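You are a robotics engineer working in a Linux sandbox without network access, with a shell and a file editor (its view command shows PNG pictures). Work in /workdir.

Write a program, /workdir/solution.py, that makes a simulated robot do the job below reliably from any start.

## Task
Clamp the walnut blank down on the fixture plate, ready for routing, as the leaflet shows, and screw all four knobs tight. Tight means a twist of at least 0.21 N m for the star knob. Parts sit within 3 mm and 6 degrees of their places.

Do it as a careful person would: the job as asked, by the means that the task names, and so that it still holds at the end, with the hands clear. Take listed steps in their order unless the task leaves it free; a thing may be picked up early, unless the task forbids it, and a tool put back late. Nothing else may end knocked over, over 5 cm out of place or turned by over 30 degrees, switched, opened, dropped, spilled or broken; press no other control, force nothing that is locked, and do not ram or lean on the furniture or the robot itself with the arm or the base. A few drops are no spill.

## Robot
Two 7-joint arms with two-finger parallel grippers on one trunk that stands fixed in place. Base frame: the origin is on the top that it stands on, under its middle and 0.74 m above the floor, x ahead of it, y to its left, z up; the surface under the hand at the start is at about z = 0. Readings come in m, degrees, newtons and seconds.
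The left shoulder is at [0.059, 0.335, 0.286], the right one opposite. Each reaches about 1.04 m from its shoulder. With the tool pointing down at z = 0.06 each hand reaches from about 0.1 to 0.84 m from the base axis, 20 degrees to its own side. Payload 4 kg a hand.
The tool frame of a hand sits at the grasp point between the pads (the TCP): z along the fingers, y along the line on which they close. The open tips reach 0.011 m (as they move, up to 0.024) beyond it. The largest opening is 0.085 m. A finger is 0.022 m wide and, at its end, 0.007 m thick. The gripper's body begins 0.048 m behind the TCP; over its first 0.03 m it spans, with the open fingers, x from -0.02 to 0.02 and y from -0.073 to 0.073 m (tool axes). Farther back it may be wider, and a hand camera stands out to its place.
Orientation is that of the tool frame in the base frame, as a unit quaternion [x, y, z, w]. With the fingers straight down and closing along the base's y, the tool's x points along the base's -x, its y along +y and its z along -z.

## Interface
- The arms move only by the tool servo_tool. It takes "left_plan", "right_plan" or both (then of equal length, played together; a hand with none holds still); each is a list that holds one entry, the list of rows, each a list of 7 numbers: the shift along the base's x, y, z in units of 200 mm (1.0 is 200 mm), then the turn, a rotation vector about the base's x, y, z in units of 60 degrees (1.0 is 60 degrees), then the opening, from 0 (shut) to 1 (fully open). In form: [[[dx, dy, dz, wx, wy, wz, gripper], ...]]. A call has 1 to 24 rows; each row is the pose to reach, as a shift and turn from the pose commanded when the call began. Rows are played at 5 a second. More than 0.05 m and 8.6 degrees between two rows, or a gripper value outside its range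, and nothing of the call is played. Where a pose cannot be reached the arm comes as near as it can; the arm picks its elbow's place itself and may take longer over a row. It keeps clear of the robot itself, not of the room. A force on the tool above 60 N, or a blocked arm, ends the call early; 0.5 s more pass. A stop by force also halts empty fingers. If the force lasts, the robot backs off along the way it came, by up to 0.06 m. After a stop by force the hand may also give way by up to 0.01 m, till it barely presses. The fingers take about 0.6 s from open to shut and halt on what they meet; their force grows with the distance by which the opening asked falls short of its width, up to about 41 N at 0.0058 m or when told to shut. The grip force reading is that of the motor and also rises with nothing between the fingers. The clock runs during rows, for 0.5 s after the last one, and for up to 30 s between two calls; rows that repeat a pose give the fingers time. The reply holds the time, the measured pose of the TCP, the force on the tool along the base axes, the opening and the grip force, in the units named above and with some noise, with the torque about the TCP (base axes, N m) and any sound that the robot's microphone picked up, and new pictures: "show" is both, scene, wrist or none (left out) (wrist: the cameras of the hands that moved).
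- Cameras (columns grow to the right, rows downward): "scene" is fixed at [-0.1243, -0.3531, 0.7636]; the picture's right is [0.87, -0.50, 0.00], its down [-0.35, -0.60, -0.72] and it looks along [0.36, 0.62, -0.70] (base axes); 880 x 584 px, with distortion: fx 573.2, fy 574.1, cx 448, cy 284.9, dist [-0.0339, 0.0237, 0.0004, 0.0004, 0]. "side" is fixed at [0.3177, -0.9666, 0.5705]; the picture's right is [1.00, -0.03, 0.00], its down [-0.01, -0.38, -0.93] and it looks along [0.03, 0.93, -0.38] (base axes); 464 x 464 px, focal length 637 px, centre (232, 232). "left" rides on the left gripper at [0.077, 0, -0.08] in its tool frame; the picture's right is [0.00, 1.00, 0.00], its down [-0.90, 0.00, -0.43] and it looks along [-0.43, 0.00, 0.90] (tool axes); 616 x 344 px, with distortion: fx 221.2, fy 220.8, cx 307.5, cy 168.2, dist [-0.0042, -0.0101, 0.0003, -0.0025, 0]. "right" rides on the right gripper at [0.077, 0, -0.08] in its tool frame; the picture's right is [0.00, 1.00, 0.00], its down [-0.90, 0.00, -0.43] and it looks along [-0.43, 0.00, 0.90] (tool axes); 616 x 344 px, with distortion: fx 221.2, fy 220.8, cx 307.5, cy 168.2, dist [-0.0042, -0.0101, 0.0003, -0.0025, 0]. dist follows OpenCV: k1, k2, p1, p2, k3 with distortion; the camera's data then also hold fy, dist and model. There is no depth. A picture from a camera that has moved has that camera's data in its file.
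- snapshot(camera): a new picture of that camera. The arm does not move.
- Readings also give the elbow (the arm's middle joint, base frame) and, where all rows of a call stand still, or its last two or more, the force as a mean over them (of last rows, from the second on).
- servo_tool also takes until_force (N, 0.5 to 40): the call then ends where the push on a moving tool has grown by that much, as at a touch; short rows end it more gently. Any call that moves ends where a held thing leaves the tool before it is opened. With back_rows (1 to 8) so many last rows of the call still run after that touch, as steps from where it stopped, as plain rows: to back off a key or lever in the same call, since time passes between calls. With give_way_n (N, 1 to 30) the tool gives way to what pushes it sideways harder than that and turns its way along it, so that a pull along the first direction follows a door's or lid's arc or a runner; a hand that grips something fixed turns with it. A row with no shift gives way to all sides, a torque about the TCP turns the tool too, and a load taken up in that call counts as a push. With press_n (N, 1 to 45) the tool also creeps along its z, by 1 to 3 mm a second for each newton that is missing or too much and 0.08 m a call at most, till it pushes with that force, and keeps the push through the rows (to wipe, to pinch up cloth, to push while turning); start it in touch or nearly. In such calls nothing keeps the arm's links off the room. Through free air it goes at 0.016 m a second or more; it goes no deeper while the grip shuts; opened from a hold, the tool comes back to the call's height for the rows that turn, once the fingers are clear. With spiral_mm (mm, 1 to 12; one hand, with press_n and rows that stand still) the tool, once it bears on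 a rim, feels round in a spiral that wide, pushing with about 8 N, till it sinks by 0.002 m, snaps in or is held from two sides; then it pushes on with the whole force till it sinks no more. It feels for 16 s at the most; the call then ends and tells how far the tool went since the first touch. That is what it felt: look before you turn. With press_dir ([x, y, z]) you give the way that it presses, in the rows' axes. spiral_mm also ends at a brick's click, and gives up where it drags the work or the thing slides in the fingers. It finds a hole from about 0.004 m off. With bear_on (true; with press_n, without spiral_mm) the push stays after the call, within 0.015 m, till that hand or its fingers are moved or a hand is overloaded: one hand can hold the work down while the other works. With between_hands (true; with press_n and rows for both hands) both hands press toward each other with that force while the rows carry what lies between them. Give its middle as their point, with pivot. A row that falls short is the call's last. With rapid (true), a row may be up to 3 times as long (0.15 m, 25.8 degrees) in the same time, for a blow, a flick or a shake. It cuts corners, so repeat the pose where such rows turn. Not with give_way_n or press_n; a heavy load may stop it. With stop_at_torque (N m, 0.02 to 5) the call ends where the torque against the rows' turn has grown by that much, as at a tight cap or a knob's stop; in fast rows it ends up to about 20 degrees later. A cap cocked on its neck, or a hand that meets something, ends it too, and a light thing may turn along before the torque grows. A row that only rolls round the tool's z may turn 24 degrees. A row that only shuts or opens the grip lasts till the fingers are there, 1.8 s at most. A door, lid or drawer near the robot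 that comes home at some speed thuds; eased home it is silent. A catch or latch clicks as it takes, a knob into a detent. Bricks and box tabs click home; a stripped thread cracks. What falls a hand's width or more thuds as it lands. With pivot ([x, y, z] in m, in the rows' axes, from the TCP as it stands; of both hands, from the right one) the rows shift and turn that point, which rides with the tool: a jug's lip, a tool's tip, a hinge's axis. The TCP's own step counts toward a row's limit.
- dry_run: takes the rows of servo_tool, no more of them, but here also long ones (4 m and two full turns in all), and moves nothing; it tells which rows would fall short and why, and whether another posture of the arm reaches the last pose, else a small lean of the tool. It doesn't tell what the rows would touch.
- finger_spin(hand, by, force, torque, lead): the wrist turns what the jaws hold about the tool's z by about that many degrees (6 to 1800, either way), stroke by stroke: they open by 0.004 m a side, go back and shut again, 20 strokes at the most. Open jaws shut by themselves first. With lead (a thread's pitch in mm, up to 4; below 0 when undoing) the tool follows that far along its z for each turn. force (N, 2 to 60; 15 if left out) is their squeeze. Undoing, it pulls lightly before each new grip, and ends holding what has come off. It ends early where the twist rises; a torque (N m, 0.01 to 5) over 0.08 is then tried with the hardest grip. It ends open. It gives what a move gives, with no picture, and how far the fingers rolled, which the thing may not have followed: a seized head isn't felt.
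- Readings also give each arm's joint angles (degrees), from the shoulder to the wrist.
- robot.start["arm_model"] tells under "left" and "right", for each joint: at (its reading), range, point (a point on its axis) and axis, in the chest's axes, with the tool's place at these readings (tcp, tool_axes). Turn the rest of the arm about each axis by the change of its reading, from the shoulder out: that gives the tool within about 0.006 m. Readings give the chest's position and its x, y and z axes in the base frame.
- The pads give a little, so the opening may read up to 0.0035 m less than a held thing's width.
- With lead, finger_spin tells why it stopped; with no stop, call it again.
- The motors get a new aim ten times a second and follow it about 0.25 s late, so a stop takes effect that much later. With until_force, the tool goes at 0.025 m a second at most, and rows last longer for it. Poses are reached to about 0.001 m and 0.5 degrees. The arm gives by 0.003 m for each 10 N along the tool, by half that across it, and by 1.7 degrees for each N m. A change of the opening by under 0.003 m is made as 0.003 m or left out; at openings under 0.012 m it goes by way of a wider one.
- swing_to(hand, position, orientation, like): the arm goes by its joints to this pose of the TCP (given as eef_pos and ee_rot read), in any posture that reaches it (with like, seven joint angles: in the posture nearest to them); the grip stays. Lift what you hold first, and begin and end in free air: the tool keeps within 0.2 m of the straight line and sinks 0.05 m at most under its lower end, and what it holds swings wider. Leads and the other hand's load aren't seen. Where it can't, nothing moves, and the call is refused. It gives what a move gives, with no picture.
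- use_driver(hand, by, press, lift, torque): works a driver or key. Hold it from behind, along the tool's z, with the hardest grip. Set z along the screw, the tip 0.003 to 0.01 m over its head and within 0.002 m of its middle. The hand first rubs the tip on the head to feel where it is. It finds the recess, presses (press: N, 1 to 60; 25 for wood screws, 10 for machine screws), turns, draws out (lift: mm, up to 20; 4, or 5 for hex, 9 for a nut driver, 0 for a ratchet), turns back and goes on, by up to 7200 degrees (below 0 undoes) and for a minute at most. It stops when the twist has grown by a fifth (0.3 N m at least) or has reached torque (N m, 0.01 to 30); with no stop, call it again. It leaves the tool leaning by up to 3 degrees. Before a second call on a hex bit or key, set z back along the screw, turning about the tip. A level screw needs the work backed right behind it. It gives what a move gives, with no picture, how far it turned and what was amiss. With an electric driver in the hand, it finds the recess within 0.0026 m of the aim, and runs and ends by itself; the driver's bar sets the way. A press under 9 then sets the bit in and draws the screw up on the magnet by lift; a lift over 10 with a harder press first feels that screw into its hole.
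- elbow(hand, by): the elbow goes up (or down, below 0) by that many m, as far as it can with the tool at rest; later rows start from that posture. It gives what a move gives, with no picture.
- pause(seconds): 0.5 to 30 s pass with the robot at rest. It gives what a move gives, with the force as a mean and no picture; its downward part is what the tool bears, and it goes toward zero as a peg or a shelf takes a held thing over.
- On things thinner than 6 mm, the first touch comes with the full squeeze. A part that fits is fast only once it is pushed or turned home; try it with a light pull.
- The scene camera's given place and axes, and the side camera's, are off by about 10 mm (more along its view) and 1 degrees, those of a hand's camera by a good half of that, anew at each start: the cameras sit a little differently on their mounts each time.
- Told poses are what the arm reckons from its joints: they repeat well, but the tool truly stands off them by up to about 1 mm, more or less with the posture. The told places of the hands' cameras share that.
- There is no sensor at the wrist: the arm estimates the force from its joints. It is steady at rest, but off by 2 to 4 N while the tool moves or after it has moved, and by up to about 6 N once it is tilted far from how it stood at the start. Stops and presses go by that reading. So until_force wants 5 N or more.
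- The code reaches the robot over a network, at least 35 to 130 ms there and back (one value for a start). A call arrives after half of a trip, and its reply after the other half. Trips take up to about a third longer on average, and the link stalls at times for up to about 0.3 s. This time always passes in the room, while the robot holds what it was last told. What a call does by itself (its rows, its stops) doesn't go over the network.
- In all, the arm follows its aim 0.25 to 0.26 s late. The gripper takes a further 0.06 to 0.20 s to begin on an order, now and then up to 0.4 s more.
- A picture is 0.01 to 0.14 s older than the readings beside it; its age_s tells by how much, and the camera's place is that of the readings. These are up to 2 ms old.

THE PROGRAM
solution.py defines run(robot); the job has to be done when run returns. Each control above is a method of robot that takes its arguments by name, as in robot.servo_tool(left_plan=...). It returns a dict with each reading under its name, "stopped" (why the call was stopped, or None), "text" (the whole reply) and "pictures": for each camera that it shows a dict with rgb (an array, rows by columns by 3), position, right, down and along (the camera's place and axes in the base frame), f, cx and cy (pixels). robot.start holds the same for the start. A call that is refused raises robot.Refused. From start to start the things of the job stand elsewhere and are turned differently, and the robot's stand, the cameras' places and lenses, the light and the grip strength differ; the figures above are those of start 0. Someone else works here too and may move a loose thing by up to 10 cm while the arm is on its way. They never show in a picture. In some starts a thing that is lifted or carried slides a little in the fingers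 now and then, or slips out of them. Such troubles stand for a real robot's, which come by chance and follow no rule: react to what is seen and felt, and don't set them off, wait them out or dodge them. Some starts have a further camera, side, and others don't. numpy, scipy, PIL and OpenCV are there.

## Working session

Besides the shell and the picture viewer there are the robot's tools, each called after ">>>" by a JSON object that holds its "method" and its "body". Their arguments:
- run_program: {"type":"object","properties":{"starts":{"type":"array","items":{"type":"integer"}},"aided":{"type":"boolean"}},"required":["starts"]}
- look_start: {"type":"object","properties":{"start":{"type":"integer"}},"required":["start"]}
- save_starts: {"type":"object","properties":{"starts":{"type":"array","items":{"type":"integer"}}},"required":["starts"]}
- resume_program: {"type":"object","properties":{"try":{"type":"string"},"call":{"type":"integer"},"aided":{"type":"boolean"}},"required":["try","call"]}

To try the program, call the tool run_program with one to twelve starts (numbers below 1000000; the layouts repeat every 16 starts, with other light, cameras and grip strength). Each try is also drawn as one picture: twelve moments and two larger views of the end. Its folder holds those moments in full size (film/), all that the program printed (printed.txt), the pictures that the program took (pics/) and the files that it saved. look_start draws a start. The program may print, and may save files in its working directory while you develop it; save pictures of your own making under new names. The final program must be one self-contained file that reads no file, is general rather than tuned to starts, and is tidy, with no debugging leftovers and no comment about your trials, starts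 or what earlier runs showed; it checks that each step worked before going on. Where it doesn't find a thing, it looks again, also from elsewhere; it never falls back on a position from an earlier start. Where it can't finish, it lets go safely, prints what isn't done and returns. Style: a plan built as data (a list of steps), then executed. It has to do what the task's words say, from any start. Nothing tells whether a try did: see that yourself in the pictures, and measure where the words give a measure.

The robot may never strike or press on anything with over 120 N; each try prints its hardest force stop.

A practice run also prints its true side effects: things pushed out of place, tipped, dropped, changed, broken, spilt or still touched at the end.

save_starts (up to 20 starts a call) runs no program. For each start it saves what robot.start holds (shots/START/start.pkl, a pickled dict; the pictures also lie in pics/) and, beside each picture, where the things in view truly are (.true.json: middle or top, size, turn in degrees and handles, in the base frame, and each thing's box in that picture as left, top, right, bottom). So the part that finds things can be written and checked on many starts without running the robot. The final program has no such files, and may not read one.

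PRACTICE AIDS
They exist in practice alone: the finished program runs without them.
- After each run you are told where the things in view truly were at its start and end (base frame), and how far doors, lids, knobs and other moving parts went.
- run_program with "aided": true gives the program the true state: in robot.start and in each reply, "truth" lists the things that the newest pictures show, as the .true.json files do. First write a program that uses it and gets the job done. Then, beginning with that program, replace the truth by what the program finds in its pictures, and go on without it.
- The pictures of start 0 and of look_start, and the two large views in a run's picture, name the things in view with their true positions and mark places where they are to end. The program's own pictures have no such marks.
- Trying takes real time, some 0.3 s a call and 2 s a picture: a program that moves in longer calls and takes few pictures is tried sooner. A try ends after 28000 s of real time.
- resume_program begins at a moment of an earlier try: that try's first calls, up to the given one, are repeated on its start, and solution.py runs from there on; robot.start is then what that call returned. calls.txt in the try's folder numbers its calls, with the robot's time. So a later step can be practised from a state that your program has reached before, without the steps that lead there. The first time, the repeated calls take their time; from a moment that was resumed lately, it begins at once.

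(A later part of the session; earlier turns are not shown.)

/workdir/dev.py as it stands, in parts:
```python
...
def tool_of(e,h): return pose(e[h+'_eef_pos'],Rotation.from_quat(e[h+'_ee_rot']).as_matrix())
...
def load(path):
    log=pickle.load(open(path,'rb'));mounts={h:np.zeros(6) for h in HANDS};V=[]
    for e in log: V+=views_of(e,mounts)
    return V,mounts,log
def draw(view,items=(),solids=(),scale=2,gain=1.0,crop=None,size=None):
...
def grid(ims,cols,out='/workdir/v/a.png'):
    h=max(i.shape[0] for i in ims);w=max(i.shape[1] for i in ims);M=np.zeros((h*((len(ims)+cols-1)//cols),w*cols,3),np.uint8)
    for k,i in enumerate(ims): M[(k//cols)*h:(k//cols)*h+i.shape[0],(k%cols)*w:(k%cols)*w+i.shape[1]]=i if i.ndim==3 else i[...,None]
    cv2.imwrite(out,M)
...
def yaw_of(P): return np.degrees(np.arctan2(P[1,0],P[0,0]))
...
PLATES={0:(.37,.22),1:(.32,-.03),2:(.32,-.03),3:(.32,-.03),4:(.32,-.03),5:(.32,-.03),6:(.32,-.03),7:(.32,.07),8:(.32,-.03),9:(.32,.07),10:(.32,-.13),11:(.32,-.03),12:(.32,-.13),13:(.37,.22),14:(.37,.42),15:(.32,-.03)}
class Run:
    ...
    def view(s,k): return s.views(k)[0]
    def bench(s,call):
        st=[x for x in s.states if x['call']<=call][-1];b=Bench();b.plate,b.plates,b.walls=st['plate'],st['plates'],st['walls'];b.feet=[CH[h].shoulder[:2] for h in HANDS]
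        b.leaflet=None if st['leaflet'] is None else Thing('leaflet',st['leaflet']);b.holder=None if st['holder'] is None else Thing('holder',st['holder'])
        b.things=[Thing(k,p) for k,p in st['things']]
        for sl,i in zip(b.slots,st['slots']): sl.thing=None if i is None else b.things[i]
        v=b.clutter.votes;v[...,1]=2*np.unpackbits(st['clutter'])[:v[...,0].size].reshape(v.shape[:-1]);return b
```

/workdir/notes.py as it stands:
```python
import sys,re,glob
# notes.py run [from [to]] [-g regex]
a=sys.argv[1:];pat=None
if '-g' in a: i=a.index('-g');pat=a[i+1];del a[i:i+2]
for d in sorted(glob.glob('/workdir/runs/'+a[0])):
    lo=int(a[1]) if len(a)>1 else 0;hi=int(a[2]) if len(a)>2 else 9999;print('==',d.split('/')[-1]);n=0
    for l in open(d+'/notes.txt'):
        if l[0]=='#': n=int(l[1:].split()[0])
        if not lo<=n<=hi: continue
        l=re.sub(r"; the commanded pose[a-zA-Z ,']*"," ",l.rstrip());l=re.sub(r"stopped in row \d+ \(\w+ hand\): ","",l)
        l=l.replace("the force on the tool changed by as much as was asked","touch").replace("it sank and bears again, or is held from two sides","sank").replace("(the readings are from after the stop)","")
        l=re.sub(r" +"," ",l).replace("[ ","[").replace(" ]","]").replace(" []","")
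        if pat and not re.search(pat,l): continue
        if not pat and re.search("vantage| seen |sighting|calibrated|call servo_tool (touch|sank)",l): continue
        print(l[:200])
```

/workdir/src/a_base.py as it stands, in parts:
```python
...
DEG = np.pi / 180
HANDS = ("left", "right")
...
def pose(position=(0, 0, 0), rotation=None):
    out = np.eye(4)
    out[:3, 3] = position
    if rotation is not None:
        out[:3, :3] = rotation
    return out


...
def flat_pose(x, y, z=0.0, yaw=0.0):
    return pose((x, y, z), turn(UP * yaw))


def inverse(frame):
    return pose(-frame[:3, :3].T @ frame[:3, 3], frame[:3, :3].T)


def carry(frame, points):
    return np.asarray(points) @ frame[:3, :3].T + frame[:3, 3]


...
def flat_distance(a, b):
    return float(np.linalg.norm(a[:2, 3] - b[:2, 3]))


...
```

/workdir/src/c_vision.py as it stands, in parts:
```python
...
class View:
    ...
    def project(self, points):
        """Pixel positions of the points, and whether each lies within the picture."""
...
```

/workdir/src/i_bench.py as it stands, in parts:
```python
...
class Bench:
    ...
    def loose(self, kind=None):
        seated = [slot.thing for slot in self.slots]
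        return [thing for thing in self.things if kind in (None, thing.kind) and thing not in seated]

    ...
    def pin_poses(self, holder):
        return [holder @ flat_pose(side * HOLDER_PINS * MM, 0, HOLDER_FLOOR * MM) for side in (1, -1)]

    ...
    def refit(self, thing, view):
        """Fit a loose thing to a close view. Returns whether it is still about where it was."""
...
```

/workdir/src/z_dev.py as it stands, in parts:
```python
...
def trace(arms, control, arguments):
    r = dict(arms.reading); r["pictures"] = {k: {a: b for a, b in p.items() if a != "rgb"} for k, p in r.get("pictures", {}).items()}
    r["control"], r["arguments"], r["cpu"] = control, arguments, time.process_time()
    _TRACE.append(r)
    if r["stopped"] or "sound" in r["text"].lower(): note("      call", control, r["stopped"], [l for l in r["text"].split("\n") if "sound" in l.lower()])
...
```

>>> {"method": "run_program", "body": {"starts": [96,98,99,100,101,102,103,104,106,107,109,110], "aided": true}}

```text
start 96: the program ran to its end; ended at 143 s after 37 calls; force stops 0; side effects: fx pin0 is still touched; picture: runs/015_start96/film.png
truly, at the start (base frame, m): locating pin middle [0.26, 0.536, 0.029], turned -90.0 degrees; locating pin middle [0.26, 0.484, 0.029], turned -90.0 degrees; walnut blank middle [0.153, 0.573, 0.01], turned 50.0 degrees; heel block middle [0.44, 0.562, 0.017], turned 44.0 degrees; strap clamp middle [0.526, -0.042, 0.006], turned 67.0 degrees; heel block middle [0.326, 0.403, 0.017], turned 0.0 degrees; strap clamp middle [0.402, 0.063, 0.006], turned -115.0 degrees; heel block middle [0.369, 0.53, 0.017], turned -12.0 degrees; strap clamp middle [0.439, -0.139, 0.006], turned 92.0 degrees; heel block middle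 [0.437, 0.477, 0.017], turned -48.0 degrees; strap clamp middle [0.175, -0.109, 0.006], turned -135.0 degrees; star knob middle [0.166, 0.27, 0.014], turned -86.0 degrees; star knob middle [0.212, -0.025, 0.014], turned 27.0 degrees; star knob middle [0.122, 0.13, 0.014], turned 35.0 degrees; star knob middle [0.353, -0.05, 0.014], turned 128.0 degrees; fixture leaflet middle [0.618, 0.253, 0.133], turned -90.0 degrees
truly, at the end (base frame, m): locating pin middle [0.362, 0.305, 0.049], turned -128.0 degrees; locating pin middle [0.26, 0.484, 0.029], turned -90.0 degrees; walnut blank middle [0.153, 0.573, 0.01], turned 50.0 degrees; heel block middle [0.44, 0.562, 0.017], turned 44.0 degrees; strap clamp middle [0.526, -0.042, 0.006], turned 67.0 degrees; heel block middle [0.326, 0.403, 0.017], turned 0.0 degrees; strap clamp middle [0.402, 0.063, 0.006], turned -115.0 degrees; heel block middle [0.369, 0.53, 0.017], turned -12.0 degrees; strap clamp middle [0.439, -0.139, 0.006], turned 92.0 degrees; heel block middle [0.437, 0.477, 0.017], turned -48.0 degrees; strap clamp middle [0.175, -0.109, 0.006], turned -135.0 degrees; star knob middle [0.166, 0.27, 0.014], turned -86.0 degrees; star knob middle [0.212, -0.025, 0.014], turned 27.0 degrees; star knob middle [0.122, 0.13, 0.014], turned 35.0 degrees; star knob middle [0.353, -0.05, 0.014], turned 128.0 degrees; fixture leaflet middle [0.618, 0.253, 0.133], turned -90.0 degrees
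Stopped: the pin does not go home. Not done: fit pin 1 of 2, fit pin 2 of 2, fit blank 1 of 1, fit block 1 of 4, fit block 2 of 4, fit block 3 of 4, fit block 4 of 4, fit strap 1 of 4, fit strap 2 of 4, fit strap 3 of 4, fit strap 4 of 4, fit knob 1 of 4, take the hands away.
real 214 cpu 28 sim 143

start 98: the program ran to its end; ended at 579 s after 197 calls; force stops 0; side effects: none; picture: runs/015_start98/film.png
truly, at the start (base frame, m): locating pin middle [0.21, 0.286, 0.029], turned -90.0 degrees; locating pin middle [0.21, 0.234, 0.029], turned -90.0 degrees; walnut blank middle [0.328, 0.152, 0.01], turned 2.0 degrees; heel block middle [0.434, 0.258, 0.017], turned -33.0 degrees; strap clamp middle [0.125, -0.025, 0.006], turned -29.0 degrees; heel block middle [0.541, 0.222, 0.017], turned -155.0 degrees; strap clamp middle [0.256, -0.34, 0.006], turned -85.0 degrees; heel block middle [0.178, 0.15, 0.017], turned 150.0 degrees; strap clamp middle [0.054, -0.13, 0.006], turned 171.0 degrees; heel block middle [0.031, 0.193, 0.017], turned 115.0 degrees; strap clamp middle [0.515, -0.325, 0.006], turned -8.0 degrees; star knob middle [0.166, -0.17, 0.014], turned 19.0 degrees; star knob middle [0.123, -0.232, 0.014], turned -69.0 degrees; star knob middle [0.167, -0.114, 0.014], turned 92.0 degrees; star knob middle [0.153, -0.354, 0.014], turned -35.0 degrees; fixture leaflet middle [0.574, -0.048, 0.133], turned -89.0 degrees
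truly, at the end (base frame, m): locating pin middle [0.32, -0.113, 0.035], turned -113.0 degrees; locating pin middle [0.32, 0.054, 0.035], turned -112.0 degrees; walnut blank middle [0.32, -0.029, 0.034], turned 90.0 degrees; heel block middle [0.401, -0.075, 0.034], turned -90.0 degrees; strap clamp middle [0.266, -0.076, 0.049], turned 90.0 degrees; heel block middle [0.24, -0.075, 0.034], turned 90.0 degrees; strap clamp middle [0.374, -0.075, 0.049], turned -90.0 degrees; heel block middle [0.4, 0.015, 0.033], turned 90.0 degrees; strap clamp middle [0.373, 0.016, 0.049], turned -90.0 degrees; heel block middle [0.24, 0.015, 0.034], turned -90.0 degrees; strap clamp middle [0.266, 0.015, 0.049], turned 89.0 degrees; star knob middle [0.368, 0.015, 0.068], turned 90.0 degrees; star knob middle [0.123, -0.232, 0.014], turned -69.0 degrees; star knob middle [0.167, -0.114, 0.014], turned 92.0 degrees; star knob middle [0.153, -0.354, 0.014], turned -35.0 degrees; pale stave middle [0.213, -0.595, 0.067], turned -180.0 degrees
The blank is clamped and all four knobs are tight.
real 717 cpu 49 sim 579

start 99: the program ran to its end; ended at 155 s after 39 calls; force stops 0; side effects: fx pin1 is still touched; picture: runs/015_start99/film.png
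truly, at the start (base frame, m): locating pin middle [0.21, 0.286, 0.029], turned -90.0 degrees; locating pin middle [0.21, 0.234, 0.029], turned -90.0 degrees; walnut blank middle [0.421, 0.349, 0.01], turned 10.0 degrees; heel block middle [0.087, 0.102, 0.017], turned 28.0 degrees; strap clamp middle [0.21, -0.208, 0.006], turned 49.0 degrees; heel block middle [0.277, 0.219, 0.017], turned -172.0 degrees; strap clamp middle [0.182, -0.099, 0.006], turned 17.0 degrees; heel block middle [0.185, 0.411, 0.017], turned -60.0 degrees; strap clamp middle [0.11, -0.165, 0.006], turned -166.0 degrees; heel block middle [0.403, 0.195, 0.017], turned -132.0 degrees; strap clamp middle [0.39, -0.381, 0.006], turned 148.0 degrees; star knob middle [0.325, -0.245, 0.014], turned 3.0 degrees; star knob middle [0.108, -0.259, 0.014], turned 173.0 degrees; star knob middle [0.261, -0.294, 0.014], turned -79.0 degrees; star knob middle [0.41, -0.275, 0.014], turned -95.0 degrees; fixture leaflet middle [0.579, -0.067, 0.133], turned -90.0 degrees
truly, at the end (base frame, m): locating pin middle [0.21, 0.286, 0.029], turned -90.0 degrees; locating pin middle [0.314, 0.052, 0.049], turned -100.0 degrees; walnut blank middle [0.421, 0.349, 0.01], turned 10.0 degrees; heel block middle [0.087, 0.102, 0.017], turned 28.0 degrees; strap clamp middle [0.21, -0.208, 0.006], turned 49.0 degrees; heel block middle [0.277, 0.219, 0.017], turned -172.0 degrees; strap clamp middle [0.182, -0.099, 0.006], turned 17.0 degrees; heel block middle [0.185, 0.411, 0.017], turned -60.0 degrees; strap clamp middle [0.11, -0.165, 0.006], turned -166.0 degrees; heel block middle [0.403, 0.195, 0.017], turned -132.0 degrees; strap clamp middle [0.39, -0.381, 0.006], turned 148.0 degrees; star knob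 middle [0.325, -0.245, 0.014], turned 3.0 degrees; star knob middle [0.108, -0.259, 0.014], turned 173.0 degrees; star knob middle [0.261, -0.294, 0.014], turned -79.0 degrees; star knob middle [0.41, -0.275, 0.014], turned -95.0 degrees; fixture leaflet middle [0.579, -0.067, 0.133], turned -90.0 degrees
Stopped: the pin does not go home. Not done: fit pin 1 of 2, fit pin 2 of 2, fit blank 1 of 1, fit block 1 of 4, fit block 2 of 4, fit block 3 of 4, fit block 4 of 4, fit strap 1 of 4, fit strap 2 of 4, fit strap 3 of 4, fit strap 4 of 4, fit knob 1 of 4, take the hands away.
real 236 cpu 31 sim 155

start 100: the program ran to its end; ended at 546 s after 189 calls; force stops 0; side effects: none; picture: runs/015_start100/film.png
truly, at the start (base frame, m): locating pin middle [0.21, 0.286, 0.029], turned -90.0 degrees; locating pin middle [0.21, 0.234, 0.029], turned -90.0 degrees; walnut blank middle [0.288, 0.163, 0.01], turned -178.0 degrees; heel block middle [0.368, 0.38, 0.017], turned -43.0 degrees; strap clamp middle [0.445, -0.283, 0.006], turned 180.0 degrees; heel block middle [0.501, 0.319, 0.017], turned -83.0 degrees; strap clamp middle [0.201, -0.334, 0.006], turned -82.0 degrees; heel block middle [0.324, 0.275, 0.017], turned -26.0 degrees; strap clamp middle [0.122, 0.008, 0.006], turned 100.0 degrees; heel block middle [0.097, 0.127, 0.017], turned -66.0 degrees; strap clamp middle [0.41, -0.384, 0.006], turned -45.0 degrees; star knob middle [0.137, -0.223, 0.014], turned 160.0 degrees; star knob middle [0.141, -0.099, 0.014], turned -36.0 degrees; star knob middle [0.326, -0.214, 0.014], turned -118.0 degrees; star knob middle [0.331, -0.312, 0.014], turned 88.0 degrees; fixture leaflet middle [0.584, -0.03, 0.133], turned -90.0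 degrees
truly, at the end (base frame, m): locating pin middle [0.32, -0.114, 0.035], turned -112.0 degrees; locating pin middle [0.32, 0.054, 0.035], turned -112.0 degrees; walnut blank middle [0.32, -0.031, 0.034], turned -90.0 degrees; heel block middle [0.24, 0.015, 0.034], turned -90.0 degrees; strap clamp middle [0.373, -0.076, 0.049], turned -90.0 degrees; heel block middle [0.24, -0.075, 0.034], turned -90.0 degrees; strap clamp middle [0.373, 0.015, 0.049], turned -89.0 degrees; heel block middle [0.401, 0.015, 0.033], turned -90.0 degrees; strap clamp middle [0.267, -0.076, 0.049], turned 91.0 degrees; heel block middle [0.4, -0.075, 0.034], turned -90.0 degrees; strap clamp middle [0.266, 0.015, 0.049], turned 90.0 degrees; star knob middle [0.137, -0.223, 0.014], turned 160.0 degrees; star knob middle [0.141, -0.099, 0.014], turned -36.0 degrees; star knob middle [0.368, 0.015, 0.068], turned -35.0 degrees; star knob middle [0.331, -0.312, 0.014], turned 88.0 degrees; pale stave middle [0.213, -0.595, 0.067], turned -180.0 degrees
The blank is clamped and all four knobs are tight.
real 642 cpu 48 sim 546

start 101: the program ran to its end; ended at 543 s after 189 calls; force stops 0; side effects: none; picture: runs/015_start101/film.png
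truly, at the start (base frame, m): locating pin middle [0.21, 0.286, 0.029], turned -90.0 degrees; locating pin middle [0.21, 0.234, 0.029], turned -90.0 degrees; walnut blank middle [0.34, 0.172, 0.01], turned 2.0 degrees; heel block middle [0.157, 0.076, 0.017], turned -101.0 degrees; strap clamp middle [0.082, -0.003, 0.006], turned 179.0 degrees; heel block middle [0.162, 0.231, 0.017], turned 119.0 degrees; strap clamp middle [0.284, -0.209, 0.006], turned -155.0 degrees; heel block middle [0.296, 0.414, 0.017], turned 13.0 degrees; strap clamp middle [0.15, -0.083, 0.006], turned -65.0 degrees; heel block middle [0.292, 0.274, 0.017], turned 8.0 degrees; strap clamp middle [0.44, 0.029, 0.006], turned 176.0 degrees; star knob middle [0.139, -0.001, 0.014], turned 146.0 degrees; star knob middle [0.604, -0.341, 0.014], turned -113.0 degrees; star knob middle [0.544, -0.31, 0.014], turned -73.0 degrees; star knob middle [0.364, -0.332, 0.014], turned 33.0 degrees; fixture leaflet middle [0.575, -0.032, 0.133], turned -91.0 degrees
truly, at the end (base frame, m): locating pin middle [0.32, -0.115, 0.035], turned -113.0 degrees; locating pin middle [0.32, 0.054, 0.035], turned -113.0 degrees; walnut blank middle [0.321, -0.031, 0.034], turned 90.0 degrees; heel block middle [0.24, 0.015, 0.034], turned -89.0 degrees; strap clamp middle [0.266, 0.015, 0.049], turned 89.0 degrees; heel block middle [0.401, -0.075, 0.034], turned 90.0 degrees; strap clamp middle [0.374, 0.015, 0.049], turned -90.0 degrees; heel block middle [0.24, -0.075, 0.034], turned 90.0 degrees; strap clamp middle [0.267, -0.075, 0.049], turned 90.0 degrees; heel block middle [0.4, 0.015, 0.033], turned -90.0 degrees; strap clamp middle [0.374, -0.074, 0.049], turned -90.0 degrees; star knob middle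 [0.368, 0.015, 0.068], turned 165.0 degrees; star knob middle [0.604, -0.341, 0.014], turned -113.0 degrees; star knob middle [0.544, -0.31, 0.014], turned -73.0 degrees; star knob middle [0.364, -0.332, 0.014], turned 33.0 degrees; pale stave middle [0.213, -0.595, 0.067], turned -180.0 degrees
The blank is clamped and all four knobs are tight.
real 663 cpu 48 sim 543

start 102: the program ran to its end; ended at 172 s after 48 calls; force stops 0; side effects: fx pin1 is still touched; picture: runs/015_start102/film.png
truly, at the start (base frame, m): locating pin middle [0.21, 0.286, 0.029], turned -90.0 degrees; locating pin middle [0.21, 0.234, 0.029], turned -90.0 degrees; walnut blank middle [0.172, 0.024, 0.01], turned -88.0 degrees; heel block middle [0.44, 0.383, 0.017], turned -90.0 degrees; strap clamp middle [0.138, -0.249, 0.006], turned -124.0 degrees; heel block middle [0.234, 0.338, 0.017], turned 75.0 degrees; strap clamp middle [0.229, -0.312, 0.006], turned 1.0 degrees; heel block middle [0.308, 0.257, 0.017], turned -54.0 degrees; strap clamp middle [0.352, -0.371, 0.006], turned -22.0 degrees; heel block middle [0.34, 0.324, 0.017], turned 5.0 degrees; strap clamp middle [0.432, -0.268, 0.006], turned -169.0 degrees; star knob middle [0.177, -0.154, 0.014], turned 6.0 degrees; star knob middle [0.256, -0.2, 0.014], turned -119.0 degrees; star knob middle [0.537, -0.289, 0.014], turned 36.0 degrees; star knob middle [0.416, -0.369, 0.014], turned -2.0 degrees; fixture leaflet middle [0.565, -0.009, 0.133], turned -90.0 degrees
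truly, at the end (base frame, m): locating pin middle [0.21, 0.286, 0.029], turned -90.0 degrees; locating pin middle [0.317, 0.053, 0.049], turned -112.0 degrees; walnut blank middle [0.172, 0.024, 0.01], turned -88.0 degrees; heel block middle [0.44, 0.383, 0.017], turned -90.0 degrees; strap clamp middle [0.138, -0.249, 0.006], turned -124.0 degrees; heel block middle [0.234, 0.338, 0.017], turned 75.0 degrees; strap clamp middle [0.229, -0.312, 0.006], turned 1.0 degrees; heel block middle [0.308, 0.257, 0.017], turned -54.0 degrees; strap clamp middle [0.352, -0.371, 0.006], turned -22.0 degrees; heel block middle [0.34, 0.324, 0.017], turned 5.0 degrees; strap clamp middle [0.432, -0.268, 0.006], turned -169.0 degrees; star knob middle [0.177, -0.154, 0.014], turned 6.0 degrees; star knob middle [0.256, -0.2, 0.014], turned -119.0 degrees; star knob middle [0.537, -0.289, 0.014], turned 36.0 degrees; star knob middle [0.416, -0.369, 0.014], turned -2.0 degrees; fixture leaflet middle [0.565, -0.009, 0.133], turned -90.0 degrees
Stopped: the pin does not go home. Not done: fit pin 1 of 2, fit pin 2 of 2, fit blank 1 of 1, fit block 1 of 4, fit block 2 of 4, fit block 3 of 4, fit block 4 of 4, fit strap 1 of 4, fit strap 2 of 4, fit strap 3 of 4, fit strap 4 of 4, fit knob 1 of 4, take the hands away.
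real 250 cpu 32 sim 172

start 103: the program ran to its end; ended at 148 s after 40 calls; force stops 0; side effects: fx pin1 is still touched; picture: runs/015_start103/film.png
truly, at the start (base frame, m): locating pin middle [0.21, 0.386, 0.029], turned -90.0 degrees; locating pin middle [0.21, 0.334, 0.029], turned -90.0 degrees; walnut blank middle [0.314, 0.524, 0.01], turned 144.0 degrees; heel block middle [0.44, 0.119, 0.017], turned -76.0 degrees; strap clamp middle [0.368, -0.135, 0.006], turned 110.0 degrees; heel block middle [0.409, 0.267, 0.017], turned 113.0 degrees; strap clamp middle [0.11, 0.059, 0.006], turned 55.0 degrees; heel block middle [0.365, 0.351, 0.017], turned -23.0 degrees; strap clamp middle [0.452, -0.287, 0.006], turned -28.0 degrees; heel block middle [0.256, 0.244, 0.017], turned -100.0 degrees; strap clamp middle [0.275, -0.256, 0.006], turned -171.0 degrees; star knob middle [0.286, -0.092, 0.014], turned 65.0 degrees; star knob middle [0.372, -0.23, 0.014], turned -33.0 degrees; star knob middle [0.233, -0.151, 0.014], turned -46.0 degrees; star knob middle [0.104, -0.178, 0.014], turned 97.0 degrees; fixture leaflet middle [0.57, 0.073, 0.133], turned -89.0 degrees
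truly, at the end (base frame, m): locating pin middle [0.21, 0.386, 0.029], turned -90.0 degrees; locating pin middle [0.319, 0.148, 0.049], turned -86.0 degrees; walnut blank middle [0.314, 0.524, 0.01], turned 144.0 degrees; heel block middle [0.44, 0.119, 0.017], turned -76.0 degrees; strap clamp middle [0.368, -0.135, 0.006], turned 110.0 degrees; heel block middle [0.409, 0.267, 0.017], turned 113.0 degrees; strap clamp middle [0.11, 0.059, 0.006], turned 55.0 degrees; heel block middle [0.365, 0.351, 0.017], turned -23.0 degrees; strap clamp middle [0.452, -0.287, 0.006], turned -28.0 degrees; heel block middle [0.256, 0.244, 0.017], turned -100.0 degrees; strap clamp middle [0.275, -0.256, 0.006], turned -171.0 degrees; star knob middle [0.286, -0.092, 0.014], turned 65.0 degrees; star knob middle [0.372, -0.23, 0.014], turned -33.0 degrees; star knob middle [0.233, -0.151, 0.014], turned -46.0 degrees; star knob middle [0.104, -0.178, 0.014], turned 97.0 degrees; fixture leaflet middle [0.57, 0.073, 0.133], turned -89.0 degrees
Stopped: the pin does not go home. Not done: fit pin 1 of 2, fit pin 2 of 2, fit blank 1 of 1, fit block 1 of 4, fit block 2 of 4, fit block 3 of 4, fit block 4 of 4, fit strap 1 of 4, fit strap 2 of 4, fit strap 3 of 4, fit strap 4 of 4, fit knob 1 of 4, take the hands away.
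real 227 cpu 27 sim 148

start 104: the program ran to its end; ended at 118 s after 32 calls; force stops 2, the hardest at 60 N; side effects: none; picture: runs/015_start104/film.png
truly, at the start (base frame, m): locating pin middle [0.21, 0.286, 0.029], turned -90.0 degrees; locating pin middle [0.21, 0.234, 0.029], turned -90.0 degrees; walnut blank middle [0.391, 0.299, 0.01], turned -7.0 degrees; heel block middle [0.391, 0.187, 0.017], turned 172.0 degrees; strap clamp middle [0.094, -0.124, 0.006], turned 162.0 degrees; heel block middle [0.198, 0.365, 0.017], turned 73.0 degrees; strap clamp middle [0.497, -0.258, 0.006], turned -56.0 degrees; heel block middle [0.136, 0.221, 0.017], turned -52.0 degrees; strap clamp middle [0.207, -0.18, 0.006], turned 85.0 degrees; heel block middle [0.365, 0.135, 0.017], turned -42.0 degrees; strap clamp middle [0.148, -0.266, 0.006], turned -162.0 degrees; star knob middle [0.222, -0.37, 0.014], turned 157.0 degrees; star knob middle [0.413, -0.273, 0.014], turned 9.0 degrees; star knob middle [0.241, -0.234, 0.014], turned 38.0 degrees; star knob middle [0.365, -0.341, 0.014], turned -102.0 degrees; fixture leaflet middle [0.561, 0.02, 0.133], turned -88.0 degrees
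truly, at the end (base frame, m): locating pin middle [0.21, 0.286, 0.029], turned -90.0 degrees; locating pin middle [0.21, 0.234, 0.029], turned -90.0 degrees; walnut blank middle [0.391, 0.299, 0.01], turned -7.0 degrees; heel block middle [0.391, 0.187, 0.017], turned 172.0 degrees; strap clamp middle [0.094, -0.124, 0.006], turned 162.0 degrees; heel block middle [0.198, 0.365, 0.017], turned 73.0 degrees; strap clamp middle [0.497, -0.258, 0.006], turned -56.0 degrees; heel block middle [0.136, 0.221, 0.017], turned -52.0 degrees; strap clamp middle [0.207, -0.18, 0.006], turned 85.0 degrees; heel block middle [0.365, 0.135, 0.017], turned -42.0 degrees; strap clamp middle [0.148, -0.266, 0.006], turned -162.0 degrees; star knob middle [0.222, -0.37, 0.014], turned 157.0 degrees; star knob middle [0.413, -0.273, 0.014], turned 9.0 degrees; star knob middle [0.241, -0.234, 0.014], turned 38.0 degrees; star knob middle [0.365, -0.341, 0.014], turned -102.0 degrees; pale stave middle [0.302, -0.601, 0.067], turned 176.0 degrees
 fingers

During handling of the above exception, another exception occurred:

Traceback (most recent call last):
  File "solution.py", line 1749, in run
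    _run(robot)
    ~~~~^^^^^^^
  File "solution.py", line 1698, in run
    action(job, *arguments)
    ~~~~~~^^^^^^^^^^^^^^^^^
  File "solution.py", line 1571, in assemble
    thing, self.held = self.held, None; self.bench.things.remove(thing); hand = self.active; spot = self.arms.tool(hand)[:3, 3] * [1, 1, 0]; views = []  # DEV
                                        ~~~~~~~~~~~~~~~~~~~~~~~~^^^^^^^
ValueError: list.remove(x): x not in list

real 189 cpu 29 sim 118

start 106: the program ran to its end; ended at 139 s after 36 calls; force stops 0; side effects: fx pin1 is still touched; picture: runs/015_start106/film.png
truly, at the start (base frame, m): locating pin middle [0.21, 0.186, 0.029], turned -90.0 degrees; locating pin middle [0.21, 0.134, 0.029], turned -90.0 degrees; walnut blank middle [0.36, 0.056, 0.01], turned -7.0 degrees; heel block middle [0.129, 0.265, 0.017], turned -4.0 degrees; strap clamp middle [0.287, -0.326, 0.006], turned -17.0 degrees; heel block middle [0.507, 0.229, 0.017], turned -131.0 degrees; strap clamp middle [0.251, -0.481, 0.006], turned 118.0 degrees; heel block middle [0.416, 0.237, 0.017], turned 55.0 degrees; strap clamp middle [0.369, -0.497, 0.006], turned -89.0 degrees; heel block middle [0.261, 0.157, 0.017], turned 170.0 degrees; strap clamp middle [0.444, -0.063, 0.006], turned -11.0 degrees; star knob middle [0.347, -0.414, 0.014], turned 113.0 degrees; star knob middle [0.144, -0.141, 0.014], turned 168.0 degrees; star knob middle [0.229, -0.396, 0.014], turned -167.0 degrees; star knob middle [0.445, -0.192, 0.014], turned -104.0 degrees; fixture leaflet middle [0.584, -0.13, 0.133], turned -90.0 degrees
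truly, at the end (base frame, m): locating pin middle [0.21, 0.186, 0.029], turned -90.0 degrees; locating pin middle [0.321, -0.045, 0.035], turned -99.0 degrees; walnut blank middle [0.36, 0.056, 0.01], turned -7.0 degrees; heel block middle [0.129, 0.265, 0.017], turned -4.0 degrees; strap clamp middle [0.287, -0.326, 0.006], turned -17.0 degrees; heel block middle [0.507, 0.229, 0.017], turned -131.0 degrees; strap clamp middle [0.251, -0.481, 0.006], turned 118.0 degrees; heel block middle [0.416, 0.237, 0.017], turned 55.0 degrees; strap clamp middle [0.369, -0.497, 0.006], turned -89.0 degrees; heel block middle [0.261, 0.157, 0.017], turned 170.0 degrees; strap clamp middle [0.444, -0.063, 0.006], turned -11.0 degrees; star knob middle [0.347, -0.414, 0.014], turned 113.0 degrees; star knob middle [0.144, -0.141, 0.014], turned 168.0 degrees; star knob middle [0.229, -0.396, 0.014], turned -167.0 degrees; star knob middle [0.445, -0.192, 0.014], turned -104.0 degrees; fixture leaflet middle [0.584, -0.13, 0.133], turned -90.0 degrees
Stopped: the pin does not go home. Not done: fit pin 1 of 2, fit pin 2 of 2, fit blank 1 of 1, fit block 1 of 4, fit block 2 of 4, fit block 3 of 4, fit block 4 of 4, fit strap 1 of 4, fit strap 2 of 4, fit strap 3 of 4, fit strap 4 of 4, fit knob 1 of 4, take the hands away.
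real 202 cpu 27 sim 139

start 107: the program ran to its end; ended at 579 s after 185 calls; force stops 0; side effects: none; picture: runs/015_start107/film.png
truly, at the start (base frame, m): locating pin middle [0.21, 0.286, 0.029], turned -90.0 degrees; locating pin middle [0.21, 0.234, 0.029], turned -90.0 degrees; walnut blank middle [0.321, 0.155, 0.01], turned 7.0 degrees; heel block middle [0.209, 0.335, 0.017], turned -17.0 degrees; strap clamp middle [0.086, 0.084, 0.006], turned 33.0 degrees; heel block middle [0.334, 0.245, 0.017], turned -7.0 degrees; strap clamp middle [0.267, -0.238, 0.006], turned -167.0 degrees; heel block middle [0.092, 0.206, 0.017], turned 18.0 degrees; strap clamp middle [0.096, -0.228, 0.006], turned -104.0 degrees; heel block middle [0.304, 0.383, 0.017], turned -99.0 degrees; strap clamp middle [0.389, -0.347, 0.006], turned 133.0 degrees; star knob middle [0.162, -0.15, 0.014], turned -33.0 degrees; star knob middle [0.223, -0.333, 0.014], turned 150.0 degrees; star knob middle [0.144, -0.39, 0.014], turned 94.0 degrees; star knob middle [0.645, -0.253, 0.014], turned 159.0 degrees; fixture leaflet middle [0.547, 0.032, 0.133], turned -89.0 degrees
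truly, at the end (base frame, m): locating pin middle [0.32, -0.114, 0.035], turned -112.0 degrees; locating pin middle [0.32, 0.054, 0.035], turned -112.0 degrees; walnut blank middle [0.321, -0.029, 0.034], turned 90.0 degrees; heel block middle [0.4, -0.075, 0.034], turned 90.0 degrees; strap clamp middle [0.374, -0.076, 0.049], turned -91.0 degrees; heel block middle [0.4, 0.015, 0.033], turned 91.0 degrees; strap clamp middle [0.373, 0.016, 0.049], turned -90.0 degrees; heel block middle [0.24, -0.075, 0.034], turned -90.0 degrees; strap clamp middle [0.266, 0.015, 0.049], turned 90.0 degrees; heel block middle [0.24, 0.015, 0.034], turned -90.0 degrees; strap clamp middle [0.266, -0.075, 0.049], turned 90.0 degrees; star knob middle [0.368, 0.015, 0.068], turned 37.0 degrees; star knob middle [0.223, -0.333, 0.014], turned 150.0 degrees; star knob middle [0.144, -0.39, 0.014], turned 94.0 degrees; star knob middle [0.645, -0.253, 0.014], turned 159.0 degrees; pale stave middle [0.213, -0.595, 0.067], turned -180.0 degrees
The blank is clamped and all four knobs are tight.
real 743 cpu 48 sim 579

start 109: the program ran to its end; ended at 144 s after 39 calls; force stops 0; side effects: fx pin0 is still touched; picture: runs/015_start109/film.png
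truly, at the start (base frame, m): locating pin middle [0.26, 0.536, 0.029], turned -90.0 degrees; locating pin middle [0.26, 0.484, 0.029], turned -90.0 degrees; walnut blank middle [0.399, 0.469, 0.01], turned -62.0 degrees; heel block middle [0.582, 0.425, 0.017], turned 127.0 degrees; strap clamp middle [0.412, 0.019, 0.006], turned 58.0 degrees; heel block middle [0.179, 0.234, 0.017], turned 145.0 degrees; strap clamp middle [0.179, -0.119, 0.006], turned -104.0 degrees; heel block middle [0.491, 0.633, 0.017], turned -85.0 degrees; strap clamp middle [0.139, 0.153, 0.006], turned -166.0 degrees; heel block middle [0.15, 0.602, 0.017], turned 150.0 degrees; strap clamp middle [0.239, 0.013, 0.006], turned -34.0 degrees; star knob middle [0.219, 0.099, 0.014], turned -164.0 degrees; star knob middle [0.329, -0.06, 0.014], turned 63.0 degrees; star knob middle [0.327, 0.038, 0.014], turned -110.0 degrees; star knob middle [0.468, -0.064, 0.014], turned 10.0 degrees; fixture leaflet middle [0.626, 0.143, 0.133], turned -90.0 degrees
truly, at the end (base frame, m): locating pin middle [0.366, 0.303, 0.049], turned -128.0 degrees; locating pin middle [0.26, 0.484, 0.029], turned -90.0 degrees; walnut blank middle [0.399, 0.469, 0.01], turned -62.0 degrees; heel block middle [0.582, 0.425, 0.017], turned 127.0 degrees; strap clamp middle [0.412, 0.019, 0.006], turned 58.0 degrees; heel block middle [0.179, 0.234, 0.017], turned 145.0 degrees; strap clamp middle [0.179, -0.119, 0.006], turned -104.0 degrees; heel block middle [0.491, 0.633, 0.017], turned -85.0 degrees; strap clamp middle [0.139, 0.153, 0.006], turned -166.0 degrees; heel block middle [0.15, 0.602, 0.017], turned 150.0 degrees; strap clamp middle [0.239, 0.013, 0.006], turned -34.0 degrees; star knob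 middle [0.219, 0.099, 0.014], turned -164.0 degrees; star knob middle [0.329, -0.06, 0.014], turned 63.0 degrees; star knob middle [0.327, 0.038, 0.014], turned -110.0 degrees; star knob middle [0.468, -0.064, 0.014], turned 10.0 degrees; fixture leaflet middle [0.626, 0.143, 0.133], turned -90.0 degrees
Stopped: the pin does not go home. Not done: fit pin 1 of 2, fit pin 2 of 2, fit blank 1 of 1, fit block 1 of 4, fit block 2 of 4, fit block 3 of 4, fit block 4 of 4, fit strap 1 of 4, fit strap 2 of 4, fit strap 3 of 4, fit strap 4 of 4, fit knob 1 of 4, take the hands away.
real 215 cpu 27 sim 144

start 110: the program ran to its end; ended at 244 s after 90 calls; force stops 0; side effects: fx heel3 is still touched; picture: runs/015_start110/film.png
truly, at the start (base frame, m): locating pin middle [0.26, 0.736, 0.029], turned -90.0 degrees; locating pin middle [0.26, 0.684, 0.029], turned -90.0 degrees; walnut blank middle [0.395, 0.604, 0.01], turned 180.0 degrees; heel block middle [0.064, 0.655, 0.017], turned -97.0 degrees; strap clamp middle [0.083, 0.15, 0.006], turned 51.0 degrees; heel block middle [0.317, 0.726, 0.017], turned 105.0 degrees; strap clamp middle [0.118, 0.24, 0.006], turned 50.0 degrees; heel block middle [0.218, 0.594, 0.017], turned -89.0 degrees; strap clamp middle [0.172, 0.386, 0.006], turned -158.0 degrees; heel block middle [0.344, 0.804, 0.017], turned -103.0 degrees; strap clamp middle [0.544, 0.178, 0.006], turned -111.0 degrees; star knob middle [0.323, 0.263, 0.014], turned -100.0 degrees; star knob middle [0.359, 0.208, 0.014], turned 147.0 degrees; star knob middle [0.374, 0.115, 0.014], turned 4.0 degrees; star knob middle [0.461, 0.192, 0.014], turned -16.0 degrees; steel liner middle [0.45, -0.028, 0.064], turned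 -90.0 degrees
truly, at the end (base frame, m): locating pin middle [0.37, 0.504, 0.035], turned -134.0 degrees; locating pin middle [0.371, 0.335, 0.035], turned -157.0 degrees; walnut blank middle [0.371, 0.419, 0.034], turned -90.0 degrees; heel block middle [0.064, 0.655, 0.017], turned -97.0 degrees; strap clamp middle [0.083, 0.15, 0.006], turned 51.0 degrees; heel block middle [0.45, 0.465, 0.034], turned 90.0 degrees; strap clamp middle [0.118, 0.24, 0.006], turned 50.0 degrees; heel block middle [0.218, 0.594, 0.017], turned -89.0 degrees; strap clamp middle [0.172, 0.386, 0.006], turned -158.0 degrees; heel block middle [0.45, 0.376, 0.034], turned -90.0 degrees; strap clamp middle [0.544, 0.178, 0.006], turned -111.0 degrees; star knob middle [0.323, 0.263, 0.014], turned -100.0 degrees; star knob middle [0.359, 0.208, 0.014], turned 147.0 degrees; star knob middle [0.374, 0.115, 0.014], turned 4.0 degrees; star knob middle [0.461, 0.192, 0.014], turned -16.0 degrees; fixture leaflet middle [0.621, 0.496, 0.133], turned -88.0 degrees
Stopped: the block does not go home. Not done: fit block 2 of 4, fit block 3 of 4, fit block 4 of 4, fit strap 1 of 4, fit strap 2 of 4, fit strap 3 of 4, fit strap 4 of 4, fit knob 1 of 4, take the hands away.
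real 343 cpu 33 sim 244
```

```bash
cd /workdir; python3 notes.py '015_*' -g "TROUBLE|SKIP|limit|sound|left the" | cut -c1-170; for s in 96 99 102 106; do python3 notes.py 015_start$s 26 | grep -v STEP | tail -12 | grep -v "move\|gap\|TROUBLE\|grasp"; done; python3 notes.py 015_start110 83; python3 notes.py 015_start104 26 -g "#" | cut -c1-150
```

```text
== 015_start100
== 015_start101
== 015_start102
#47 TROUBLE the pin does not go home
== 015_start103
#39 TROUBLE the pin does not go home
== 015_start104
#26 call servo_tool the force on the tool passed its limit at 60 N
#26 TROUBLE the right arm was stopped: the force on the tool passed its limit at 60 N 
#27 call servo_tool the force on the tool passed its limit at 60 N
#27 TROUBLE the right arm was stopped: the force on the tool passed its limit at 60 N 
#31 call servo_tool the held thing left the tool
#31 TROUBLE the part slipped out of the fingers
== 015_start106
#35 TROUBLE the pin does not go home
== 015_start107
== 015_start109
#38 TROUBLE the pin does not go home
== 015_start110
#85 TROUBLE the block does not go home
== 015_start96
#36 TROUBLE the pin does not go home
== 015_start98
== 015_start99
#38 TROUBLE the pin does not go home
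== 015_start96
#27 elbow 0.03 111.5
#28 holder 0.69 [-4.23 0.14 -0.52] pin 0.18 [-0.08 0.05 0.03]
#31 closed 0.49 0.46 [0.43 -0.81 -0.1 0.02 -0.01 -0.01]
#33 in hand 0.38 0.74 [-1.42 -0.78 -0.43 0.01 2.07 -0.01]
#33 plate 0.90 0.63 [-0.23 0.03 0.27 0.07 -0.13 0.07]
#34 above [-0.07 -0.14 -0.03 -0.09 -0.12 0.3]
#35 down touch [-3.69 0.29 -15.94 0.09 0.12 -0.07] [0.1, -1.2, 2.2]
#36 spiral None [-5.97 0.27 -12.84 -0.59 0.23 -0.9]
== 015_start99
#30 holder 0.5 [-3.56 -0.49 -0.65] pin 0.24 [0.22 0.02 -0.04]
#33 closed 0.19 0.39 [-0.11 0.54 0. -0. 0. 0.02]
#35 in hand 0.33 0.50 [-0.96 0.18 -0.17 0.22 -1.23 0.01]
#35 plate 0.74 0.69 [0.21 -0.01 0.15 -0.06 0.04 -0.02]
#36 above [0.13 0.01 0.78 -0.18 -0.1 0.09]
#37 down touch [1.02 -0.21 -14.92 0.31 0.23 0.09] [0.0, -2.1, 1.1]
#38 spiral None [1.52 -2.69 -12.22 0.54 -0.05 -0.67]
#39 closed 0.5 0.37 [-0.34 -0.3 -0.01 -0.02 0.01 0.02]
#41 in hand 0.32 0.52 [-0.47 0.08 0.03 -0.25 -0.31 -0.]
#41 plate 0.83 0.69 [0.18 0.58 0.74 -0.02 0.01 0.]
#42 above [0.67 -0.47 -0.21 0.06 0.18 0.23]
#43 settle [-0.27 -0.39 0.01]
#44 settle [-0.07 0.71 0.01]
#45 settle [0.53 0.11 -0.29]
#46 down touch [-0.69 -0.03 -14.1 -0.05 0.14 -0.24] [-0.5, 0.8, 2.7]
#47 spiral None [2.78 -0.22 -13.53 0.28 -0.34 0.27]
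== 015_start106
#26 holder 0.82 [-0.26 -0.3 -0.5] pin 0.63 [0.32 0.31 -0.04]
#29 closed 0.71 0.43 [0.06 0.32 -0.01 0.04 -0.01 -0.]
#31 in hand 0.53 0.54 [-0.72 -0.39 -0.1 0.71 -0.18 0.01]
#31 plate 0.83 0.68 [0.02 -0.14 0.13 0. 0.02 -0.04]
#32 above [-0.54 0.41 -0.15 -0.1 -0.09 0.33]
#33 settle [0.01 -0.17 -0.25]
#34 down touch [1.34 -0.17 -11.54 -0.01 -0.3 0.22] [-0.1, -1.0, 1.2]
#35 spiral None [3.38 0.19 -8.83 0.26 -0.06 0.94]
== 015_start110
#83 settle [-0.01 0.23 -0.59]
#84 down touch [-0.28 -0.04 -8.41 0.06 0.15 0.23] [0.5, 1.6, -1.1]
#85 spiral None [0.3 -0.54 -2.61 0.18 -0.99 0.01]
#85 TROUBLE the block does not go home
== 015_start104
#26 call servo_tool the force on the tool passed its limit at 60 N
#26 TROUBLE the right arm was stopped: the force on the tool passed its limit at 60 N 
#26 move pin right [311.89 -592.04 29.15] -> [0. 84. 10.] cost 29.5 lean [0] 0.01 0.02
#27 call servo_tool the force on the tool passed its limit at 60 N
#27 TROUBLE the right arm was stopped: the force on the tool passed its limit at 60 N 
#27 move pin right [311.89 -592.04 29.15] -> [0. 84. 10.] cost 29.5 lean [0] 0.01 0.02
#28 holder 0.39 [3.05 -3.5 0.05] pin 0.39 [0.04 -0.07 -0.02]
#30 call servo_tool touch
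#30 at grasp [5.54 0.13 -54.64 -0.17 0.74 0.34]
#31 call servo_tool the held thing left the tool
#31 TROUBLE the part slipped out of the fingers
#31 Traceback (most recent call last):
 thing, self.held = self.held, None; self.bench.things.remove(thing); hand = self.active; spot = self.arms.tool(hand)[:3, 3] * [1, 1, 0]; views = # DE
```

```bash
cd /workdir && python3 - <<'EOF'
import pickle
s,t,_=pickle.load(open('/workdir/runs/015_start96/trace.pkl','rb'))
r=t[32];print(type(r['truth']));print(str(r['truth'])[:700]); print([k+1 for k,r in enumerate(t) if r.get('truth')])
EOF
```

```text
<class 'list'>
[{'name': 'locating pin', 'centre': [0.365, 0.305, 0.06], 'size': [0.012, 0.012, 0.05], 'yaw': -136.0, 'tilt': 1, 'foot_top_z': [0.035, 0.085]}, {'name': 'locating pin', 'centre': [0.26, 0.484, 0.029], 'size': [0.012, 0.012, 0.05], 'yaw': -90.0, 'tilt': 0, 'foot_top_z': [0.004, 0.054]}, {'name': 'walnut blank', 'centre': [0.153, 0.573, 0.01], 'size': [0.2, 0.056, 0.019], 'yaw': 50.0, 'tilt': 0, 'foot_top_z': [0.0, 0.019]}, {'name': 'heel block', 'centre': [0.44, 0.562, 0.017], 'size': [0.04, 0.02, 0.033], 'yaw': 44.0, 'tilt': 0, 'foot_top_z': [0.0, 0.033]}, {'name': 'strap clamp', 'centre': [0.526, -0.042, 0.006], 'size': [0.024, 0.075, 0.012], 'yaw': 67.0, 'tilt': 0, 'foot_top_z': [0.0, 0.0
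[1, 2, 3, 4, 5, 6, 7, 8, 9, 10, 11, 12, 13, 14, 15, 16, 17, 18, 19, 20, 21, 22, 23, 24, 25, 26, 27, 28, 29, 30, 31, 32, 33, 34, 35, 36]
```

```bash
cd /workdir && cat > t13.py <<'EOF'
from dev import *
NAME={'locating pin':'pin','walnut blank':'blank','heel block':'block','strap clamp':'strap','star knob':'knob'}
import sys
for d in sorted(glob.glob('runs/'+sys.argv[1])):
    s,t,_=pickle.load(open(d+'/trace.pkl','rb'));ep=None;print(d[5:],end=': ')
    for k,r in enumerate(t+[None]):
        h=[h for h in HANDS if r and r[h+'_finger_force']>15 and r[h+'_finger_gap']>0.005 and r['control']=='servo_tool']
        if h:
            T=tool_of(r,h[0]);c=[(np.linalg.norm(np.array(x['centre'])-T[:3,3]),x) for x in r['truth'] if x['name'] in NAME]
            if not c: continue
            dist,x=min(c,key=lambda a:a[0])
            if dist>0.06: continue
            ep=(ep or [])+[(k+1,NAME[x['name']],carry(inverse(T),np.array(x['centre']))*1000,x['tilt'],bool(r['pictures']),'press_n' in r['arguments'] or 'until_force' in r['arguments'])]
        elif ep:
            a=ep[0];b=[e for e in ep if e[4] and not e[5]][-1];dd=b[2]-a[2]
            print('%s#%d(%.0f,%.0f,%.0f%s|y%.0f)'%(a[1][:3],a[0],*dd,' t%d'%b[3] if b[3]>1 else '',a[2][1]),end=' ');ep=None
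    print()
EOF
python3 t13.py '015_*' | sed 's/-0\([,|) ]\)/0\1/g'
```

```text
015_start100: pin#29(0,0,1|y-2) pin#39(0,1,0|y-1) bla#52(1,1,1|y-1) blo#63(0,-1,1|y-1) blo#74(0,0,1|y-1) blo#88(0,0,1|y0) blo#102(0,0,1|y0) str#116(0,-1,0|y0) str#128(1,0,0|y0) str#141(0,1,0|y-1) str#153(0,0,0|y0) kno#167(1,0,0|y0) 
015_start101: pin#29(-1,0,0|y0) pin#39(0,-1,-1|y0) bla#49(0,0,0|y0) blo#63(0,0,1|y0) blo#77(0,0,1|y0) blo#88(1,0,1|y0) blo#100(1,0,0|y0) str#116(0,0,0|y0) str#127(-1,0,0|y0) str#142(0,-1,-1|y0) str#154(1,0,-1|y0) kno#166(0,0,0|y0) 
015_start102: pin#39(1,0,-1|y0) 
015_start103: pin#34(0,0,0|y0) 
015_start104: 
015_start106: pin#29(1,-1,10 t3|y1) 
015_start107: pin#28(0,0,0|y0) pin#41(-1,0,0|y0) bla#52(0,-1,0|y0) blo#62(0,0,1|y0) blo#74(1,0,1|y0) blo#86(1,-1,1|y0) blo#97(0,1,1|y-1) str#108(0,0,1|y-1) str#123(0,0,0|y0) str#135(0,0,2 t3|y0) str#151(0,1,0|y-1) kno#163(0,0,0 t2|y0) 
015_start109: pin#30(0,0,0|y0) 
015_start110: pin#31(0,-1,1|y0) pin#42(0,0,0|y0) bla#54(0,1,0|y0) blo#65(0,0,0|y0) blo#78(0,-1,4|y0) 
015_start96: pin#31(-1,-1,0|y1) 
015_start98: pin#30(1,0,0|y0) pin#43(0,-1,0|y0) bla#53(0,0,1|y0) blo#63(0,0,0|y0) blo#76(0,1,0|y0) blo#90(0,1,1|y0) blo#104(0,0,0|y0) str#118(0,-1,0|y1) str#131(0,0,0|y-1) str#145(-1,0,0|y0) str#158(1,0,0|y0) kno#172(0,0,0|y0) 
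015_start99: pin#33(-1,0,0|y0) 
```

```bash
cd /workdir && cat > t14.py <<'EOF'
from dev import *
ims=[]
for s in (96,99,102,103,109,106,100,110):
    R=Run('015_start%d'%s);k=[int(l[1:].split()[0]) for l in open(R.dir+'/notes.txt') if ' holder ' in l][0]
    v=R.view(k);b=R.bench(k);px,py=PLATES[s%16];true=flat_pose(px-0.11,py+0.29,0,90*DEG)
    pin=min(b.pin_poses(true),key=lambda p:flat_distance(p,v.tool));old=b.holder.pose.copy()
    th=min(b.loose('pin'),key=lambda t:flat_distance(t.pose,pin));b.refit(th,v)
    print(s,v.hand,'survey err',(old-true)[:2,3]*1000,'refit err',(b.holder.pose-true)[:2,3]*1000,round(yaw_of(b.holder.pose)),'pin',(th.pose-pin)[:2,3]*1000,'plate',(b.plates[v.hand][:2,3]-[px,py])*1000,round(yaw_of(b.plates[v.hand]),1),R.mounts[v.hand]*[1e3,1e3,1e3,57,57,57])
    ims.append(draw(v,[('holder',true),('holder',b.holder.pose,(0,0,255))]+[('pin',p) for p in b.pin_poses(true)],crop=(v.project(carry(true,[0,0,0.02]))[0],65),size=320,gain=1.4))
grid(ims,4)
EOF
python3 t14.py
```

```text
96 left survey err [ 0.69 10.73] refit err [0.55 6.5 ] 90 pin [0.36 6.42] plate [0.26 0.64] 0.2 [-4.29 -3.2  -5.37 -0.23 -0.22 -0.6 ]
99 right survey err [-1.64 10.05] refit err [-1.15  6.49] 89 pin [-1.44  6.72] plate [-1.66 -1.22] -0.1 [-0.36 -4.29 -0.07  0.54  0.27  0.59]
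102 right survey err [-1.41 11.2 ] refit err [-0.36  5.49] 91 pin [0.18 5.28] plate [-0.07 -0.84] 0.4 [-0.18 -1.54  1.97 -0.4   0.37  0.3 ]
103 right survey err [0.18 9.35] refit err [0.98 4.17] 90 pin [1.32 4.08] plate [ 0.81 -0.21] 0.1 [ 6.58 -7.12  6.09 -0.52  0.   -0.19]
109 left survey err [-0.5   7.72] refit err [1.53 4.99] 90 pin [1.31 4.94] plate [ 0.93 -0.75] 0.5 [ 5.42 -4.68 -5.38 -0.37  0.31  0.15]
106 right survey err [-0.85  1.52] refit err [-0.55  1.26] 90 pin [-0.78  1.58] plate [-0.53  1.09] -0.0 [  2.37  -0.56 -18.63  -0.19  -0.11   0.03]
100 right survey err [ 0.18 -2.27] refit err [ 1.15 -2.23] 89 pin [ 1.03 -1.97] plate [ 0.09 -1.94] -0.6 [ 3.98 -1.11  1.37 -0.63 -0.06  0.22]
110 left survey err [0.78 1.65] refit err [0.97 0.19] 90 pin [1.16 0.55] plate [0.93 0.69] -0.1 [ 8.94  0.32 -2.98  0.09  0.31  0.02]
```

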